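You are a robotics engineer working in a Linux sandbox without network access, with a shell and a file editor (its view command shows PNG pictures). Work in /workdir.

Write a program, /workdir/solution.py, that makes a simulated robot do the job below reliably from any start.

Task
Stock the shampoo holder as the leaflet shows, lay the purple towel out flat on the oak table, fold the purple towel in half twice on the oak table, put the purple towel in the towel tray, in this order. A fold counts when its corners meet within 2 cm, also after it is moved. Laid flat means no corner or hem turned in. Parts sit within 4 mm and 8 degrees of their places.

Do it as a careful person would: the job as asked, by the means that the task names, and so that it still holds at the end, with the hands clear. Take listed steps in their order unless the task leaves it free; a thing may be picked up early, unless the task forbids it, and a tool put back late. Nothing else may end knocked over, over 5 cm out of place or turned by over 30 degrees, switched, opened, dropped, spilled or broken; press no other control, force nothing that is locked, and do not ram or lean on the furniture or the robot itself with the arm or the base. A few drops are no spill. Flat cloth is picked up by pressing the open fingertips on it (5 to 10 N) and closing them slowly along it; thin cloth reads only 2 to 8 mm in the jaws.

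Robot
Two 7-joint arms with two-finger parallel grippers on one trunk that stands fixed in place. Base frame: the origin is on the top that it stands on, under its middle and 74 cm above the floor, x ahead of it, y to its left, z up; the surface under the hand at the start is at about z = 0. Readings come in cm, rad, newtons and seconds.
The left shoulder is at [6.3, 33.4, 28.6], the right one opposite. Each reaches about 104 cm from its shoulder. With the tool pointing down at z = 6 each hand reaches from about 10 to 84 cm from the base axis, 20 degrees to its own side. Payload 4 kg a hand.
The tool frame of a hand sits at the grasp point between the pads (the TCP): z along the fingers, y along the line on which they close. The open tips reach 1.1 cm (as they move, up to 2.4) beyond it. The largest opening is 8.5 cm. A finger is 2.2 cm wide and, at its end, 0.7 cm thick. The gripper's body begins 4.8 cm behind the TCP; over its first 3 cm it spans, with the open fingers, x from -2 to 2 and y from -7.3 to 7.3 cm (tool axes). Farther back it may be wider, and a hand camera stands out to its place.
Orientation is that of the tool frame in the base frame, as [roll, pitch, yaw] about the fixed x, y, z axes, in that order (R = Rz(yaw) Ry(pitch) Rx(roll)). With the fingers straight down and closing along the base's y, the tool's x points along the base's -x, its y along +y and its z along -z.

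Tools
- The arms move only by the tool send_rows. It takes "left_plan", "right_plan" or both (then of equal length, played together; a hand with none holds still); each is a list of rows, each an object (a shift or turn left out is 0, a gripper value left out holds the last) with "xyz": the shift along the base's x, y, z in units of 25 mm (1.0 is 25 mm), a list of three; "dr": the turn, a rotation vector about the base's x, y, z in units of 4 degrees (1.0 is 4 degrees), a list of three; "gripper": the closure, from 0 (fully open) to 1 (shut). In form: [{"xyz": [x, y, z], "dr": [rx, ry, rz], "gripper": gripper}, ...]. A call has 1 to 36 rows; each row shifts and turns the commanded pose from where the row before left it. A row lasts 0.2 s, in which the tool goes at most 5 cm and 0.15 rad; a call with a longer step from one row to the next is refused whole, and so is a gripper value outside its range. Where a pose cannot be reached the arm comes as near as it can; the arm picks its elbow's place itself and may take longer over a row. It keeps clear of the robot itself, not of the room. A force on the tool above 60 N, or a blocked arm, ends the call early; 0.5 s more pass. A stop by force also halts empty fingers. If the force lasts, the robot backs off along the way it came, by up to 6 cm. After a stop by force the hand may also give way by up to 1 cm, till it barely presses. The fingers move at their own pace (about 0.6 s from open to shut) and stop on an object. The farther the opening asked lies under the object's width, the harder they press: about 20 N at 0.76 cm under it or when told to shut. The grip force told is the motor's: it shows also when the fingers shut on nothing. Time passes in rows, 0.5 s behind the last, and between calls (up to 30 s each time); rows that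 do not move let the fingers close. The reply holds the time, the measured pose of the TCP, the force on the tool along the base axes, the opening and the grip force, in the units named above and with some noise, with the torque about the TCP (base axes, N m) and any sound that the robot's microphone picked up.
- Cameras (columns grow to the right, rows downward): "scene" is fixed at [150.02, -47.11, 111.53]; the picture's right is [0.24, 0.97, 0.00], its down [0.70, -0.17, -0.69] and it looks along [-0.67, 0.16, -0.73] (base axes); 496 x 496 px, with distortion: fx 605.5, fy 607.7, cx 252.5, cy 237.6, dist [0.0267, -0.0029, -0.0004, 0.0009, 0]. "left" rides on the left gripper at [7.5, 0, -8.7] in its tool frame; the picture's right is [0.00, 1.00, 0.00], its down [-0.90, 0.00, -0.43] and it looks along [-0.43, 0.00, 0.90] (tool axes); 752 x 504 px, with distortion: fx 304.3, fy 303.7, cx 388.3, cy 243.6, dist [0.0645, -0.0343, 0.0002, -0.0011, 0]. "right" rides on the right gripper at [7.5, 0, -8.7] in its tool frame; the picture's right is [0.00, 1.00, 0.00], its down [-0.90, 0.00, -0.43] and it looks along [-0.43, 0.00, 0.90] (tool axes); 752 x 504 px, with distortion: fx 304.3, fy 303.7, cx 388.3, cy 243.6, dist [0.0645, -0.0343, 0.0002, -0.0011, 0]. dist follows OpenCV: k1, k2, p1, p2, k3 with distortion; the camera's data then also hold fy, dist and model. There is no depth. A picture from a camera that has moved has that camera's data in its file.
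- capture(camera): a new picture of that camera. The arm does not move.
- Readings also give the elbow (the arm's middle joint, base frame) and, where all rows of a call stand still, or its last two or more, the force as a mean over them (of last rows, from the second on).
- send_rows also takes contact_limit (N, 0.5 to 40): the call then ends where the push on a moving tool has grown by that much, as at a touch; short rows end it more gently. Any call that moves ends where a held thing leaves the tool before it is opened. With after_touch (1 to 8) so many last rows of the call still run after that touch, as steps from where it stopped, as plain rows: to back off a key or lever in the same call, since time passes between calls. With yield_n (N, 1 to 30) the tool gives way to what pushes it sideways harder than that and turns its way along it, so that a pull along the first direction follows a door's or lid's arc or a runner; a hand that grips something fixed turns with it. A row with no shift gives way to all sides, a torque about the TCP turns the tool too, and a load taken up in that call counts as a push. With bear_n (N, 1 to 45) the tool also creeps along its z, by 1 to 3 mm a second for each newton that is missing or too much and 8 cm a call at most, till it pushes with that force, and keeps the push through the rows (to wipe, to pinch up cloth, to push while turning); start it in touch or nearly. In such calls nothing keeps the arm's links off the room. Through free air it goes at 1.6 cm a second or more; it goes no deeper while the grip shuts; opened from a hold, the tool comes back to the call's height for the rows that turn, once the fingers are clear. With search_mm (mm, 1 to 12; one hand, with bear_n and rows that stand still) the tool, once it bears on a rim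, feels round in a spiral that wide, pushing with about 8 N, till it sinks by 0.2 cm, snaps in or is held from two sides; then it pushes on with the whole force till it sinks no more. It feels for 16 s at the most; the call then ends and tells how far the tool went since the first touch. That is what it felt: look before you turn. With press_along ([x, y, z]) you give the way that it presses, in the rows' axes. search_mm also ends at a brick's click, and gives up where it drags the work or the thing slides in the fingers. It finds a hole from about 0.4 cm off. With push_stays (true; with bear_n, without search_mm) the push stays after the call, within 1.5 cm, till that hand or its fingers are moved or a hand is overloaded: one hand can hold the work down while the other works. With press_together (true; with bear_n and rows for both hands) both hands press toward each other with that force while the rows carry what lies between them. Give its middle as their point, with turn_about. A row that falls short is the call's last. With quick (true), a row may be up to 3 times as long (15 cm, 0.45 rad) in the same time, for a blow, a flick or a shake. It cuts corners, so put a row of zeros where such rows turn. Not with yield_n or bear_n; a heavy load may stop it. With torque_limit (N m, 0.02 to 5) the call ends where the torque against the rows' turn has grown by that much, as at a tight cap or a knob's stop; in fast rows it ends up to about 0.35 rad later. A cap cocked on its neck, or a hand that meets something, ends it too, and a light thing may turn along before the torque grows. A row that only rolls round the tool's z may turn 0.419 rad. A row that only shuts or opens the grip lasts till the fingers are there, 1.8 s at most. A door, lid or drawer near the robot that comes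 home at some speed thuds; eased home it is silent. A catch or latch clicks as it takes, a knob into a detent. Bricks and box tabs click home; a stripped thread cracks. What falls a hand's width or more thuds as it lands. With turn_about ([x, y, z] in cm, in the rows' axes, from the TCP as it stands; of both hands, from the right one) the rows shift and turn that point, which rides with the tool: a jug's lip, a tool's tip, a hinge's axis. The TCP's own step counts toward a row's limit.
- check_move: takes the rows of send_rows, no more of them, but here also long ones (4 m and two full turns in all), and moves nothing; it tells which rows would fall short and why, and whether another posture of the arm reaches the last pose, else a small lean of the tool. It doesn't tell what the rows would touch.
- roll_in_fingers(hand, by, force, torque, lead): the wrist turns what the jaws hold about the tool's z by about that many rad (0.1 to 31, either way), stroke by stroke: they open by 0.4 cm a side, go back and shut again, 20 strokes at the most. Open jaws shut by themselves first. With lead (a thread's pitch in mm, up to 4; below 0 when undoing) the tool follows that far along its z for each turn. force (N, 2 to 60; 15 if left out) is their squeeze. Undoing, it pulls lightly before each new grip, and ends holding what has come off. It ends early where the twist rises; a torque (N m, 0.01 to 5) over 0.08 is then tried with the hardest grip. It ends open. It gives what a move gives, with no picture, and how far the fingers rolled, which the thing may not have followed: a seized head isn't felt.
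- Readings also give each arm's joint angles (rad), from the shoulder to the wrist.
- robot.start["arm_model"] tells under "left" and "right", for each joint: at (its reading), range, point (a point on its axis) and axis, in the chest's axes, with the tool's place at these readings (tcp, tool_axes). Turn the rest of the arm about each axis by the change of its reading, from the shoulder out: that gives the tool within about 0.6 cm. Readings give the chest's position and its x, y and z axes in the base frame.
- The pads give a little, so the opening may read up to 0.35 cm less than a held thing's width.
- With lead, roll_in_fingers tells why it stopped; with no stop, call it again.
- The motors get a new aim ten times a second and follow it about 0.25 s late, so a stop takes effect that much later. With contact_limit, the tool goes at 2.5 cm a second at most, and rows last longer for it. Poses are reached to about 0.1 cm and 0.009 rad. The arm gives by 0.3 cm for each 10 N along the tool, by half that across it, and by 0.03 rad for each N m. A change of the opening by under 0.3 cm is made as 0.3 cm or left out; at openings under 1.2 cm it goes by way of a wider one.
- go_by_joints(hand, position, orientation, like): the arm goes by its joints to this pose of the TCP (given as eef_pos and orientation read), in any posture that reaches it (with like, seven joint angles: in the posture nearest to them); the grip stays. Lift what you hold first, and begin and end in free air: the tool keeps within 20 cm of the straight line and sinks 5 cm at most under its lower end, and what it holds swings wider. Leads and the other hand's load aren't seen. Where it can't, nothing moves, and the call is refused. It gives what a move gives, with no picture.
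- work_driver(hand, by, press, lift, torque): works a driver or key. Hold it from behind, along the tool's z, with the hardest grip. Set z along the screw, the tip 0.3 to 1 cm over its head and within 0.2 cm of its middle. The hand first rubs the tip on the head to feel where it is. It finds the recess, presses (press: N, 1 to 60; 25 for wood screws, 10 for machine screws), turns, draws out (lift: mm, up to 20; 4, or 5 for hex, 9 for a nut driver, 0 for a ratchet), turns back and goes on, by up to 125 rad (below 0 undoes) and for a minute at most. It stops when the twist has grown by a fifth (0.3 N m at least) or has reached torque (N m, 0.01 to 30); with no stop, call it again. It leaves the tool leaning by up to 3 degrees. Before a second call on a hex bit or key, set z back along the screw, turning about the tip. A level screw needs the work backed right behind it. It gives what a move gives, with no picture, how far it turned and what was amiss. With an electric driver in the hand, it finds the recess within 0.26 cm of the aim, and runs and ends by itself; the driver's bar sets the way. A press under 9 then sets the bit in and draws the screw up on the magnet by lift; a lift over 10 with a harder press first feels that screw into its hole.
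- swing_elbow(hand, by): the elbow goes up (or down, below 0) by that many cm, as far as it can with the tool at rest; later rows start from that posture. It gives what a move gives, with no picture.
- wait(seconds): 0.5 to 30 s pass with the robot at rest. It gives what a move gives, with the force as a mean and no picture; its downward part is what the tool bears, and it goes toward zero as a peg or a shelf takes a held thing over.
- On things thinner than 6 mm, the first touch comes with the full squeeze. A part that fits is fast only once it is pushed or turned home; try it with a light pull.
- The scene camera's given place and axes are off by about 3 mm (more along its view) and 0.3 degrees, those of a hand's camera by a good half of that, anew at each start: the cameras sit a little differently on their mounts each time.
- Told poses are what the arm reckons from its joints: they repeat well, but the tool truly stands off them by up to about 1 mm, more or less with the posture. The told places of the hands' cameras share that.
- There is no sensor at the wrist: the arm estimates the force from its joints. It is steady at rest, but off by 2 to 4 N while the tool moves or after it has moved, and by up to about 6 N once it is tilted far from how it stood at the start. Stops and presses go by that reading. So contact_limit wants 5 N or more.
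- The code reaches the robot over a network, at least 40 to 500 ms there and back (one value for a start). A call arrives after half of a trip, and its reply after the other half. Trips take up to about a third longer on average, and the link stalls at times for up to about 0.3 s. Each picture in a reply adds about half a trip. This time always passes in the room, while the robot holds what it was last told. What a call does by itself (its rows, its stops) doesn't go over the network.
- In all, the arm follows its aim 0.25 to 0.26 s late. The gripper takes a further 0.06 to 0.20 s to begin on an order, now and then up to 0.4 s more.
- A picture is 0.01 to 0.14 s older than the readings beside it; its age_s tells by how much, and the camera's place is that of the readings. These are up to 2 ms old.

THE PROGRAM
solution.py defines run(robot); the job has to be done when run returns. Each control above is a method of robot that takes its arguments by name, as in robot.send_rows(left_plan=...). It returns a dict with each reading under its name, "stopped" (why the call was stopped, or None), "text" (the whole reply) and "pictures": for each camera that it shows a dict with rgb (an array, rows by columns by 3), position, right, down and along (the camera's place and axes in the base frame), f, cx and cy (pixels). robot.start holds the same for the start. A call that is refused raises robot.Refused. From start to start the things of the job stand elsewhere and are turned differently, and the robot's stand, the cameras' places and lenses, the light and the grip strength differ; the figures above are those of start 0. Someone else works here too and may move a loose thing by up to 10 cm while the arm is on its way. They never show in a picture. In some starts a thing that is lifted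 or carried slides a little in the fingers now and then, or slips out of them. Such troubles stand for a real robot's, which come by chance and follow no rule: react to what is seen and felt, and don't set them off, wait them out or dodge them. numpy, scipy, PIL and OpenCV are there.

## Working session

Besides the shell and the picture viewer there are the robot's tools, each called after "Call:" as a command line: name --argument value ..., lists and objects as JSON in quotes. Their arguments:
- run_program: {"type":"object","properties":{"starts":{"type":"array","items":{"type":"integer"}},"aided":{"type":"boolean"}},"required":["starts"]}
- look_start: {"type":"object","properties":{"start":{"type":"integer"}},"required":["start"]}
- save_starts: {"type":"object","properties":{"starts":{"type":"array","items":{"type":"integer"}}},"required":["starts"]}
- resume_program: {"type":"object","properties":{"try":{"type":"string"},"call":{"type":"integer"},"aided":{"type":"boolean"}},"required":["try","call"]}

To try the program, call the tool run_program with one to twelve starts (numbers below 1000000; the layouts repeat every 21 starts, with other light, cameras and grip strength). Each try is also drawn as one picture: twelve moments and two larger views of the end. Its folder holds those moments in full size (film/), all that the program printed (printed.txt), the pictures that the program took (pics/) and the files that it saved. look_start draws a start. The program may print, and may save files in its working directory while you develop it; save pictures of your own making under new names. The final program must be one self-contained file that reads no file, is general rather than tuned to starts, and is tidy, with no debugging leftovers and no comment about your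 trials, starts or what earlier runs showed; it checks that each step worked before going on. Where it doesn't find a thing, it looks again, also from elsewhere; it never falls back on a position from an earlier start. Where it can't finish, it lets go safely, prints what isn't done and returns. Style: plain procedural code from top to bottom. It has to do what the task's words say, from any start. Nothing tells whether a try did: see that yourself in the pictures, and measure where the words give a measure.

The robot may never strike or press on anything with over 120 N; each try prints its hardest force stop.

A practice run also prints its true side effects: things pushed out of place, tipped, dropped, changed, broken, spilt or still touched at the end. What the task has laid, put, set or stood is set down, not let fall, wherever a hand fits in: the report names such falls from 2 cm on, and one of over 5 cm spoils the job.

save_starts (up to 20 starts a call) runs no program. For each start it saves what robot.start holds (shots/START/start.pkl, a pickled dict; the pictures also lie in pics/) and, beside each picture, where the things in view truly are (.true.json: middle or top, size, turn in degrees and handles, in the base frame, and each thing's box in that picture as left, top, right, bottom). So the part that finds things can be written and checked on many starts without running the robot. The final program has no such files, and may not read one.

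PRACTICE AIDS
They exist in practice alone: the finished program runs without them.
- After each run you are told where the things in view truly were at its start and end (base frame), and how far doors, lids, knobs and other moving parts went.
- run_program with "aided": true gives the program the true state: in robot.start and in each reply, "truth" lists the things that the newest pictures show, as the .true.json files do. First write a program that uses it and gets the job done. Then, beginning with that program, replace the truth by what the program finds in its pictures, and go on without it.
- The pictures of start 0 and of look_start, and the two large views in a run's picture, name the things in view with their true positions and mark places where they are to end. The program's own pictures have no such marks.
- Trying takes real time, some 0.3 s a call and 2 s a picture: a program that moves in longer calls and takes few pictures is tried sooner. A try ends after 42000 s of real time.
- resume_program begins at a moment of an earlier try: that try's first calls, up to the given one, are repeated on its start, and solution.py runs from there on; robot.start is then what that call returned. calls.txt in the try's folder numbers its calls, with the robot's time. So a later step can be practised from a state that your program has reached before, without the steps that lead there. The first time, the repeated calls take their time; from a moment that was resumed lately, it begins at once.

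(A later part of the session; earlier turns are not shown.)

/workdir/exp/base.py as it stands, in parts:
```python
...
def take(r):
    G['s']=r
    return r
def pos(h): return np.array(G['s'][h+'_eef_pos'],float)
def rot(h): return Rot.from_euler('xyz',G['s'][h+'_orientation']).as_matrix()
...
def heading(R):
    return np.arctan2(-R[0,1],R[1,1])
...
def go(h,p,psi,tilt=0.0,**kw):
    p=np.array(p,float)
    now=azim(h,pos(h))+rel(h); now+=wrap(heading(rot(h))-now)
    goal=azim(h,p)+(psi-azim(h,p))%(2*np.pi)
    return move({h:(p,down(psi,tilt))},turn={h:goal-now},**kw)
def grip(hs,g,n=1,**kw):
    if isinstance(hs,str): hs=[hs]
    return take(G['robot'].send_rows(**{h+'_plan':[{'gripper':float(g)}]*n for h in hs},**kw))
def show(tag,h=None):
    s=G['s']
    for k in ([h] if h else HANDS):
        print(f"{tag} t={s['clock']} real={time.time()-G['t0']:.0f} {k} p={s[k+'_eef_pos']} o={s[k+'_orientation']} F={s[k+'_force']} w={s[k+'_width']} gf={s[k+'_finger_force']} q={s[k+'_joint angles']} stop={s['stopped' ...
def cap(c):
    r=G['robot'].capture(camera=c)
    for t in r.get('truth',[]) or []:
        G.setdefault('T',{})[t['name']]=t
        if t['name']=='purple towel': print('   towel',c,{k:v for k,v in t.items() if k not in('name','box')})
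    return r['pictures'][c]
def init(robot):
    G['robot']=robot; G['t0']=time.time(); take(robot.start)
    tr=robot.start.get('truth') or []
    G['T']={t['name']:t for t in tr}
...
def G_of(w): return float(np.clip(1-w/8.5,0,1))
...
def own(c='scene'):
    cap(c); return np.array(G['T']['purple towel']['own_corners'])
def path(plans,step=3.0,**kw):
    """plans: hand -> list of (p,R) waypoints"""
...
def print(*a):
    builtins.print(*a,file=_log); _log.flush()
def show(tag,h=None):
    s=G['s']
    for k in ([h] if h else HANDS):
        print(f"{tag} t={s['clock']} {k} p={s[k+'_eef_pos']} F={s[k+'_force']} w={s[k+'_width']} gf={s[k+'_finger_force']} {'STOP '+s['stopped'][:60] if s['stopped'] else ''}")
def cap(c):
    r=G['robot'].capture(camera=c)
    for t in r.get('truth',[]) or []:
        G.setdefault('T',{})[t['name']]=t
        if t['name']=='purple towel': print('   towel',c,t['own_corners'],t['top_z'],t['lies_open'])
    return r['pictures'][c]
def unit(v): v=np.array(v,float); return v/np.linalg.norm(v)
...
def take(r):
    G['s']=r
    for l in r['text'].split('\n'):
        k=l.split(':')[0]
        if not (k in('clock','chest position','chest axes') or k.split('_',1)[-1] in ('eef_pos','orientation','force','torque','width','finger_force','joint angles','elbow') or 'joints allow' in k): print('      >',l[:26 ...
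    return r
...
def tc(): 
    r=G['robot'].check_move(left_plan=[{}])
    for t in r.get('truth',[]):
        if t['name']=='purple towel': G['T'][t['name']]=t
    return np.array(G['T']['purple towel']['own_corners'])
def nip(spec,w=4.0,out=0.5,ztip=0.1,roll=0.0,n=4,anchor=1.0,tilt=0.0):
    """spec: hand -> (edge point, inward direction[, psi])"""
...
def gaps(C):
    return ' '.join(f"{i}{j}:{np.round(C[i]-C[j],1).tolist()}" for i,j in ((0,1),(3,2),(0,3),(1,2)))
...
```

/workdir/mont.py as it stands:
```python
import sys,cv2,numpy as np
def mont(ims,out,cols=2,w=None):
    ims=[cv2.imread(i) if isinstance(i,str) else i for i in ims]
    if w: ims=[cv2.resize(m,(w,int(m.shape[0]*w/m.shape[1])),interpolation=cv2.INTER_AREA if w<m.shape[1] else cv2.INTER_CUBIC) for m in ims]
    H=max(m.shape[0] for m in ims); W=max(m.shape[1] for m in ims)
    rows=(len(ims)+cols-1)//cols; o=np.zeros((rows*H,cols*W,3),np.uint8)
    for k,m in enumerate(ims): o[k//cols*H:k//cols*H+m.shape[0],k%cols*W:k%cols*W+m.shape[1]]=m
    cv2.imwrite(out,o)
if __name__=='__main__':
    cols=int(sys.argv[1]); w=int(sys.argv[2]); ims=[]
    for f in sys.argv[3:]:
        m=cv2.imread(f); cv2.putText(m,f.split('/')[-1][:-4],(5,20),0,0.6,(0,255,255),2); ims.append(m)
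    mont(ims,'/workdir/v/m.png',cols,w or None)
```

Call:
resume_program --try "010_start10" --call 84 --aided true

```text
start 10: the program ran to its end; ended at 182 s after 22 calls; force stops 0; side effects: none; picture: runs/012_start10/film.png
truly, at the start (base frame, cm): shampoo holder middle [50.8, -27.5, 1.5], turned 178.0 degrees; small shampoo bottle middle [71.0, -54.4, 5.8], turned 102.0 degrees; small rinse bottle middle [71.0, -37.8, 5.8], turned -63.0 degrees; scalp tonic bottle middle [85.0, -29.6, 5.8], turned -78.0 degrees; small mask tub middle [63.1, -14.8, 2.1], turned -160.0 degrees; scalp brush middle [70.9, -27.8, 2.4], turned -139.0 degrees; purple towel middle [64.5, 3.7, 2.1], its own corners [[68.3, 3.8, 0.3], [71.1, -4.7, 3.2], [68.5, -5.1, 4.4], [47.8, 8.6, 0.7]], 29% lying open; oak table top [49.8, -1.0, 0.0], turned 90.0 degrees; towel tray top [68.0, 35.5, 0.5], turned 90.0 degrees
truly, at the end (base frame, cm): shampoo holder middle [50.8, -27.5, 1.5], turned 178.0 degrees; small shampoo bottle middle [71.0, -54.4, 5.8], turned 102.0 degrees; small rinse bottle middle [71.0, -37.8, 5.8], turned -63.0 degrees; scalp tonic bottle middle [85.0, -29.6, 5.8], turned -78.0 degrees; small mask tub middle [63.1, -14.8, 2.1], turned -160.0 degrees; scalp brush middle [70.9, -27.8, 2.4], turned -139.0 degrees; purple towel middle [68.3, 34.8, 2.3], its own corners [[75.3, 36.4, 0.7], [79.1, 37.7, 3.7], [74.3, 41.1, 0.7], [75.3, 40.0, 0.7]], 25% lying open; oak table top [49.8, -1.0, 0.0], turned 90.0 degrees; towel tray top [69.6, 35.2, 0.5], turned 88.0 degrees; towel tray middle [69.6, 35.2, 1.1], turned 88.0 degrees; shampoo holder leaflet middle [29.1, -20.1, 13.3], turned 91.0 degrees
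```

```bash
cd /workdir; for R in $(ls -dt runs/* | head -2); do ls -ld --time-style=full-iso $R; grep -v '   towel' $R/log.txt; done; python3 mont.py 4 400 $(for R in $(ls -dt runs/* | head -2); do ls $R/pics/*.png | tail -6 | sed -n '1p;2p;4p;6p'; done)
```

```text
drwxr-xr-x 4 agent agent 4096 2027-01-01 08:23:22.329371373 +0000 runs/012_start10
fold
shut t=161.5 left p=[45.07, 19.29, 3.71] F=[-0.5, 0.8, 14.6] w=1.12 gf=37.1 
01:[1.0, -0.9, -1.5] 32:[-0.6, 0.1, 0.6] 03:[0.8, -1.6, 0.1] 12:[-0.8, -0.6, 2.2]
hang t=165.7 left p=[44.95, 5.17, 29.98] F=[0.3, -0.6, -0.3] w=0.88 gf=40.1 
01:[-0.9, 2.9, -2.7] 32:[-1.0, -0.9, 0.5] 03:[-3.3, -0.4, -0.4] 12:[-3.4, -4.2, 2.8]
      > left hand out of reach, approached as far as the arm can: row 21 (row 21: joint 4 at its end (1 is at the shoulder); short by 1.4 cm and 0.052 rad)
01:[-2.7, -0.9, -2.6] 32:[0.9, -1.2, 0.5] 03:[-0.2, -3.6, -0.4] 12:[3.4, -3.9, 2.7]
laid t=177.0 left p=[61.28, 35.21, 4.69] F=[6.6, 0.0, 6.0] w=0.92 gf=40.0 
01:[-3.6, -1.2, -3.2] 32:[1.0, -1.1, 0.0] 03:[0.0, -3.6, 0.0] 12:[4.6, -3.5, 3.2]
01:[-3.8, -1.3, -3.0] 32:[1.0, -1.1, 0.0] 03:[0.0, -3.6, 0.0] 12:[4.8, -3.4, 3.0]
01:[-3.8, -1.3, -3.0] 32:[1.0, -1.1, 0.0] 03:[0.0, -3.6, 0.0] 12:[4.8, -3.4, 3.0]
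drwxr-xr-x 4 agent agent 4096 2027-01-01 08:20:19.021363641 +0000 runs/011_start10
fold
shut t=161.1 left p=[45.04, 19.2, 3.72] F=[-1.4, 1.4, 15.2] w=1.12 gf=39.1 
01:[1.1, -0.9, -1.5] 32:[-0.6, 0.2, 0.6] 03:[0.8, -1.6, 0.1] 12:[-0.9, -0.5, 2.2]
hang t=165.5 left p=[44.91, 5.09, 30.07] F=[0.5, 0.0, -1.1] w=0.88 gf=39.4 
01:[-0.9, 2.6, -2.6] 32:[-0.9, -1.3, 0.6] 03:[-3.2, -0.3, -0.4] 12:[-3.2, -4.2, 2.8]
      > left hand out of reach, approached as far as the arm can: row 21 (row 21: joint 4 at its end (1 is at the shoulder); short by 1.5 cm and 0.052 rad)
01:[-2.5, -0.6, -2.6] 32:[0.9, -1.2, 0.6] 03:[-0.2, -3.4, -0.3] 12:[3.2, -4.0, 2.9]
laid t=176.5 left p=[61.25, 35.16, 4.7] F=[5.4, -1.9, 7.6] w=0.92 gf=39.9 
01:[-3.1, -1.1, -3.7] 32:[1.2, -1.1, 0.0] 03:[-0.1, -3.4, 0.0] 12:[4.2, -3.4, 3.7]
01:[-3.2, -1.2, -3.5] 32:[1.2, -1.1, 0.0] 03:[-0.1, -3.4, 0.0] 12:[4.3, -3.3, 3.5]
01:[-3.2, -1.2, -3.4] 32:[1.2, -1.1, 0.0] 03:[-0.1, -3.4, 0.0] 12:[4.3, -3.3, 3.4]
```

View /workdir/v/m.png

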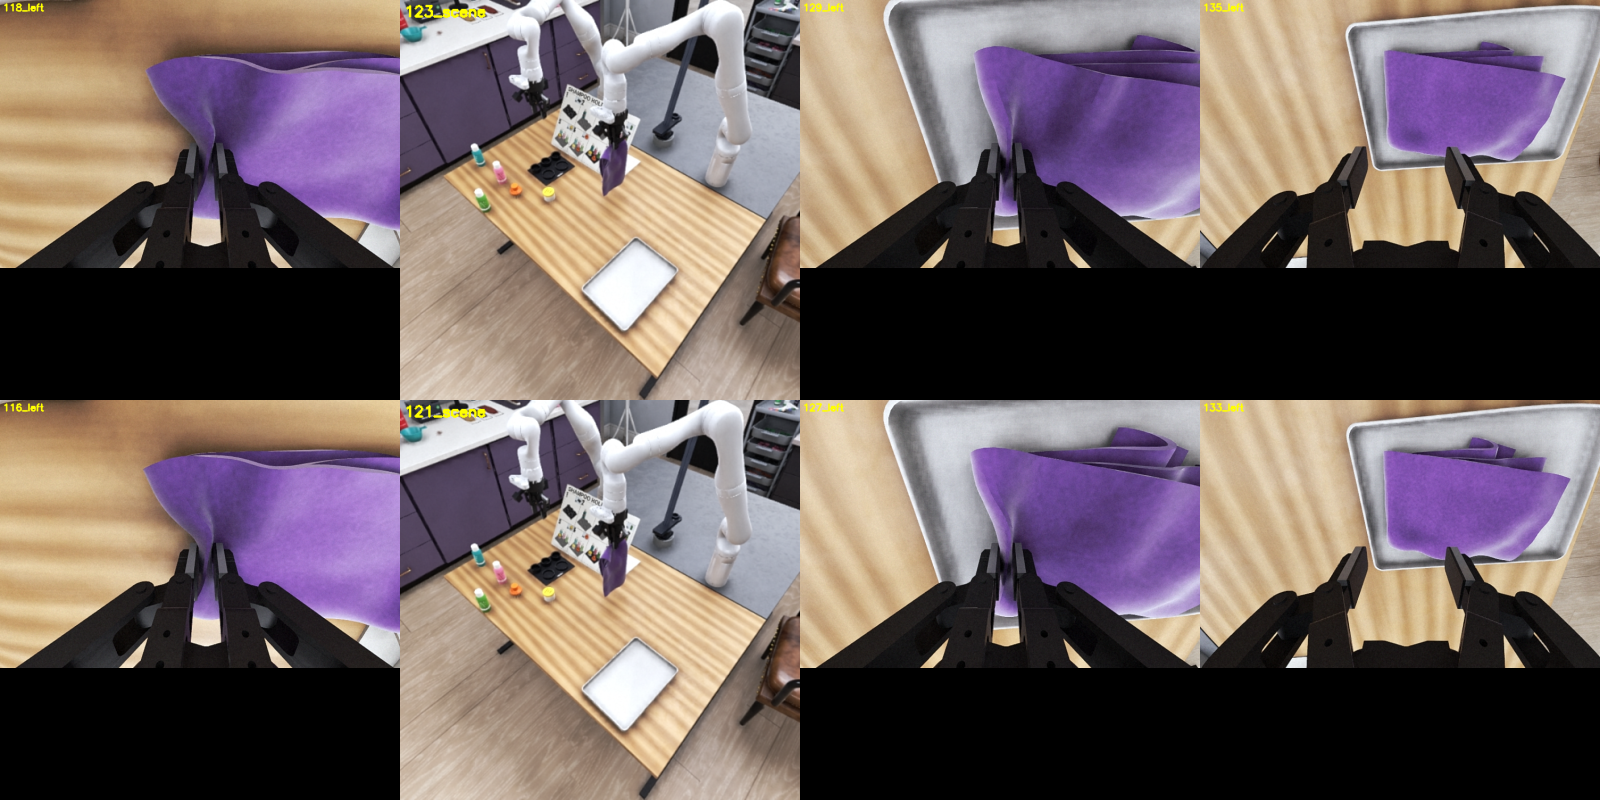

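```bash
cd /workdir; cat > exp/e9.py <<'E'
def run(robot):
    init(robot); C=own(); mode=MODE
    take(robot.wait(seconds=0.5))
    go('right',[50,-30,30],np.pi)
    print(mode)
    if mode=='Y':
        e,d=np.array([45.3,1.6]),unit([0,1])
        nip({'left':(e,d)},w=5.5,out=1.0,n=4,ztip=0.5); cap('left'); print(gaps(tc()))
        P=pos('left'); psi=heading(rot('left'))
        path({'left':[(P+[*(d*2),5],None),(P+[*(d*9),16],None),(P+[*(d*14),22],None)]},step=2); show('hang','left'); print(gaps(tc())); cap('scene')
        go('left',[76,35.2,25],psi-np.pi/2,step=2); print(gaps(tc()))
        path({'left':[([77,35.2,21],None),([73,35.2,17],None),([65,35.2,9],None),([61.5,35.2,4.8],None)]},step=1.5); show('laid','left'); print(gaps(tc())); cap('left')
    if mode=='V':
        e,d=np.array([51.6,8.5]),unit([-1,0])
        nip({'left':(e,d)},w=5.5,out=1.0,n=4,ztip=0.5); cap('left'); print(gaps(tc()))
        P=pos('left'); psi=heading(rot('left'))
        path({'left':[(P+[*(d*1),5],None),(P+[*(d*4),16],None)]},step=2); show('hang','left'); print(gaps(tc())); cap('scene')
        go('left',[65.5,35.2,19],psi-np.pi/2,step=2); print(gaps(tc()))
        path({'left':[([65.5,38,12],None),([65.5,35,8],None),([65.5,32.5,4.8],None)]},step=1.5); show('laid','left'); print(gaps(tc())); cap('left')
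    if mode=='W':
        e,d=np.array([49.3,10.5]),unit([-1,0])
        nip({'left':(e,d)},w=8.4,out=0.0,n=6,ztip=0.8,anchor=0); cap('left'); print(gaps(tc()))
        P=pos('left'); psi=heading(rot('left'))
        path({'left':[(P+[0,0,14],None)]},step=2); show('hang','left'); print(gaps(tc())); cap('scene')
        go('left',[67.5,35.2,18],psi-np.pi/2,step=2); print(gaps(tc()))
        path({'left':[([67.5,35.2,4.5],None)]},step=1.5); show('laid','left'); print(gaps(tc())); cap('left')
    grip('left',G_of(6 if mode!='W' else 8.5)); print(gaps(tc()))
    path({'left':[(pos('left')+[0,0,10],None)]}); C=own(); print(gaps(C)); cap('left')
E
(cat exp/base.py exp/e9.py; echo "MODE='Y'") > solution.py
```

```text
(no output)
```

Call:
resume_program --try "010_start10" --call 84 --aided true

```text
start 10: the program ran to its end; ended at 176 s after 21 calls; force stops 0; side effects: none; picture: runs/013_start10/film.png
truly, at the start (base frame, cm): shampoo holder middle [50.8, -27.5, 1.5], turned 178.0 degrees; small shampoo bottle middle [71.0, -54.4, 5.8], turned 102.0 degrees; small rinse bottle middle [71.0, -37.8, 5.8], turned -63.0 degrees; scalp tonic bottle middle [85.0, -29.6, 5.8], turned -78.0 degrees; small mask tub middle [63.1, -14.8, 2.1], turned -160.0 degrees; scalp brush middle [70.9, -27.8, 2.4], turned -139.0 degrees; purple towel middle [64.5, 3.7, 2.1], its own corners [[68.3, 3.8, 0.3], [71.1, -4.7, 3.2], [68.5, -5.1, 4.4], [47.8, 8.6, 0.7]], 29% lying open; oak table top [49.8, -1.0, 0.0], turned 90.0 degrees; towel tray top [68.0, 35.5, 0.5], turned 90.0 degrees
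truly, at the end (base frame, cm): shampoo holder middle [50.8, -27.5, 1.5], turned 178.0 degrees; small shampoo bottle middle [71.0, -54.4, 5.8], turned 102.0 degrees; small rinse bottle middle [71.0, -37.8, 5.8], turned -63.0 degrees; scalp tonic bottle middle [85.0, -29.6, 5.8], turned -78.0 degrees; small mask tub middle [63.1, -14.8, 2.1], turned -160.0 degrees; scalp brush middle [70.9, -27.8, 2.4], turned -139.0 degrees; purple towel middle [74.6, 33.9, 2.8], its own corners [[71.2, 26.7, 3.2], [77.5, 29.0, 7.2], [75.9, 25.7, 0.9], [72.1, 23.6, 3.0]], 21% lying open; oak table top [49.8, -1.0, 0.0], turned 90.0 degrees; towel tray top [69.6, 35.2, 0.5], turned 88.0 degrees; towel tray middle [69.6, 35.2, 1.1], turned 88.0 degrees; shampoo holder leaflet middle [29.1, -20.1, 13.3], turned 91.0 degrees
```

```bash
cd /workdir; sed -i "s/^MODE=.*/MODE='V'/" solution.py
```

```text
(no output)
```

Call:
resume_program --try "010_start10" --call 84 --aided true

```text
start 10: the program ran to its end; ended at 182 s after 21 calls; force stops 0; side effects: none; picture: runs/014_start10/film.png
truly, at the start (base frame, cm): shampoo holder middle [50.8, -27.5, 1.5], turned 178.0 degrees; small shampoo bottle middle [71.0, -54.4, 5.8], turned 102.0 degrees; small rinse bottle middle [71.0, -37.8, 5.8], turned -63.0 degrees; scalp tonic bottle middle [85.0, -29.6, 5.8], turned -78.0 degrees; small mask tub middle [63.1, -14.8, 2.1], turned -160.0 degrees; scalp brush middle [70.9, -27.8, 2.4], turned -139.0 degrees; purple towel middle [64.5, 3.7, 2.1], its own corners [[68.3, 3.8, 0.3], [71.1, -4.7, 3.2], [68.5, -5.1, 4.4], [47.8, 8.6, 0.7]], 29% lying open; oak table top [49.8, -1.0, 0.0], turned 90.0 degrees; towel tray top [68.0, 35.5, 0.5], turned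 90.0 degrees
truly, at the end (base frame, cm): shampoo holder middle [50.8, -27.5, 1.5], turned 178.0 degrees; small shampoo bottle middle [71.0, -54.4, 5.8], turned 102.0 degrees; small rinse bottle middle [71.0, -37.8, 5.8], turned -63.0 degrees; scalp tonic bottle middle [85.0, -29.6, 5.8], turned -78.0 degrees; small mask tub middle [63.1, -14.8, 2.1], turned -160.0 degrees; scalp brush middle [70.9, -27.8, 2.4], turned -139.0 degrees; purple towel middle [63.9, 31.3, 3.1], its own corners [[58.1, 29.9, 5.1], [57.5, 33.2, 5.6], [71.5, 24.2, 1.9], [59.5, 31.5, 4.9]], 20% lying open; oak table top [49.8, -1.0, 0.0], turned 90.0 degrees; towel tray top [69.6, 35.2, 0.5], turned 88.0 degrees; towel tray middle [69.6, 35.2, 1.1], turned 88.0 degrees; shampoo holder leaflet middle [29.1, -20.1, 13.3], turned 91.0 degrees
```

```bash
cd /workdir; sed -i "s/^MODE=.*/MODE='W'/" solution.py
```

```text
(no output)
```

Call:
resume_program --try "010_start10" --call 84 --aided true

```text
start 10: the program ran to its end; ended at 183 s after 21 calls; force stops 0; side effects: none; picture: runs/015_start10/film.png
truly, at the start (base frame, cm): shampoo holder middle [50.8, -27.5, 1.5], turned 178.0 degrees; small shampoo bottle middle [71.0, -54.4, 5.8], turned 102.0 degrees; small rinse bottle middle [71.0, -37.8, 5.8], turned -63.0 degrees; scalp tonic bottle middle [85.0, -29.6, 5.8], turned -78.0 degrees; small mask tub middle [63.1, -14.8, 2.1], turned -160.0 degrees; scalp brush middle [70.9, -27.8, 2.4], turned -139.0 degrees; purple towel middle [64.5, 3.7, 2.1], its own corners [[68.3, 3.8, 0.3], [71.1, -4.7, 3.2], [68.5, -5.1, 4.4], [47.8, 8.6, 0.7]], 29% lying open; oak table top [49.8, -1.0, 0.0], turned 90.0 degrees; towel tray top [68.0,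 35.5, 0.5], turned 90.0 degrees
truly, at the end (base frame, cm): shampoo holder middle [50.8, -27.5, 1.5], turned 178.0 degrees; small shampoo bottle middle [71.0, -54.4, 5.8], turned 102.0 degrees; small rinse bottle middle [71.0, -37.8, 5.8], turned -63.0 degrees; scalp tonic bottle middle [85.0, -29.6, 5.8], turned -78.0 degrees; small mask tub middle [63.1, -14.8, 2.1], turned -160.0 degrees; scalp brush middle [70.9, -27.8, 2.4], turned -139.0 degrees; purple towel middle [68.6, 34.4, 2.6], its own corners [[60.2, 28.7, 0.7], [59.9, 28.8, 2.7], [60.3, 34.3, 0.8], [60.3, 29.7, 0.8]], 20% lying open; oak table top [49.8, -1.0, 0.0], turned 90.0 degrees; towel tray middle [69.6, 35.2, 1.1], turned 88.0 degrees; shampoo holder leaflet middle [29.1, -20.1, 13.3], turned 91.0 degrees
```

```bash
cd /workdir; for R in $(ls -d runs/* | tail -3); do grep -v '   towel' $R/log.txt; done; python3 mont.py 4 400 $(for R in $(ls -d runs/* | tail -3); do ls $R/pics/*.png | tail -5 | sed -n '1p;2p;3p;5p'; done)
```

```text
Y
shut t=162.5 left p=[45.36, 5.77, 3.49] F=[-1.6, -0.1, 13.2] w=0.88 gf=39.3 
01:[-0.3, -4.7, -0.2] 32:[-0.9, 1.4, 2.3] 03:[-0.1, -1.0, 1.7] 12:[-0.7, 5.1, 4.2]
hang t=166.1 left p=[45.24, 19.98, 24.9] F=[0.2, -1.3, 0.9] w=0.76 gf=37.6 
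01:[-0.5, -4.7, -1.0] 32:[-3.4, -4.6, 17.8] 03:[0.0, -1.3, 1.3] 12:[-2.9, -1.2, 20.1]
      > left hand out of reach, approached as far as the arm can: row 18 (row 18: joint 4 at its end (1 is at the shoulder); short by 2.0 cm and 0.087 rad)
01:[-5.7, 1.8, -1.6] 32:[-6.1, 2.2, 17.5] 03:[-1.0, 0.7, 1.0] 12:[-1.4, 1.1, 20.1]
      > left hand out of reach, approached as far as the arm can: row 4 (row 4: joint 4 at its end (1 is at the shoulder); short by 1.3 cm and 0.0 rad)
laid t=173.0 left p=[75.72, 34.95, 22.16] F=[0.9, -0.1, -1.4] w=0.68 gf=35.0 
01:[-5.7, 1.8, -1.5] 32:[-3.9, 5.1, 17.3] 03:[-1.0, 0.7, 1.0] 12:[0.8, 4.0, 19.8]
01:[-6.3, -2.3, -3.9] 32:[-3.8, -2.1, 2.1] 03:[-0.9, 3.1, 0.3] 12:[1.6, 3.3, 6.3]
      > left hand out of reach, approached as far as the arm can: row 1 (row 1: joint 4 at its end (1 is at the shoulder); short by 1.7 cm and 0.0 rad)
01:[-6.3, -2.3, -4.0] 32:[-3.8, -2.1, 2.1] 03:[-0.9, 3.1, 0.2] 12:[1.6, 3.3, 6.3]
V
shut t=163.7 left p=[47.72, 8.35, 3.63] F=[3.2, -0.7, 13.6] w=0.84 gf=35.7 
01:[4.3, -1.0, -0.6] 32:[-2.0, 1.1, 2.5] 03:[0.6, -1.0, 1.3] 12:[-5.7, 1.1, 4.4]
hang t=166.3 left p=[43.28, 8.55, 18.81] F=[1.2, -0.4, 0.4] w=0.72 gf=31.7 
01:[4.2, -1.8, -0.7] 32:[-8.6, 1.8, 17.5] 03:[0.9, -1.1, 1.3] 12:[-11.9, 2.5, 19.5]
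01:[1.3, -8.3, -1.6] 32:[-10.4, 8.6, 14.9] 03:[0.0, -2.3, 0.6] 12:[-11.7, 14.6, 17.1]
laid t=177.2 left p=[65.61, 32.97, 5.4] F=[0.8, 6.3, 9.8] w=0.68 gf=30.6 
01:[-0.9, -6.3, -2.9] 32:[-10.2, 7.2, 3.0] 03:[-0.5, -2.0, 0.0] 12:[-9.8, 11.5, 5.9]
01:[0.9, -3.2, -0.4] 32:[-11.0, 6.6, 3.2] 03:[-1.3, -1.6, 0.3] 12:[-13.2, 8.2, 3.9]
01:[0.6, -3.3, -0.5] 32:[-12.0, 7.3, 3.0] 03:[-1.4, -1.6, 0.2] 12:[-14.0, 9.0, 3.7]
W
shut t=165.0 left p=[45.28, 10.49, 3.73] F=[0.8, 0.7, 11.6] w=1.6 gf=34.9 
01:[1.1, -0.9, -1.0] 32:[-0.7, 0.1, 0.6] 03:[1.2, -1.1, 0.6] 12:[-0.6, -0.1, 2.2]
hang t=167.2 left p=[44.99, 10.55, 17.09] F=[-0.6, -0.2, -1.4] w=1.52 gf=31.3 
01:[-1.7, -1.0, -2.7] 32:[1.2, 0.2, 1.9] 03:[0.5, -1.0, -0.2] 12:[3.4, 0.2, 4.4]
01:[0.4, 1.8, -3.2] 32:[-0.5, -0.8, 2.4] 03:[0.3, -0.8, -0.6] 12:[-0.6, -3.4, 5.0]
laid t=177.9 left p=[67.64, 35.23, 5.25] F=[-1.3, 0.5, 10.8] w=1.24 gf=40.0 
01:[-0.2, -0.7, -2.1] 32:[0.3, -3.5, 2.0] 03:[0.3, -1.2, -0.1] 12:[0.8, -4.0, 4.0]
01:[0.3, -0.1, -2.0] 32:[0.0, -4.6, 0.0] 03:[-0.1, -1.0, -0.1] 12:[-0.4, -5.5, 1.9]
01:[0.3, -0.1, -2.0] 32:[0.0, -4.6, 0.0] 03:[-0.1, -1.0, -0.1] 12:[-0.4, -5.5, 1.9]
```

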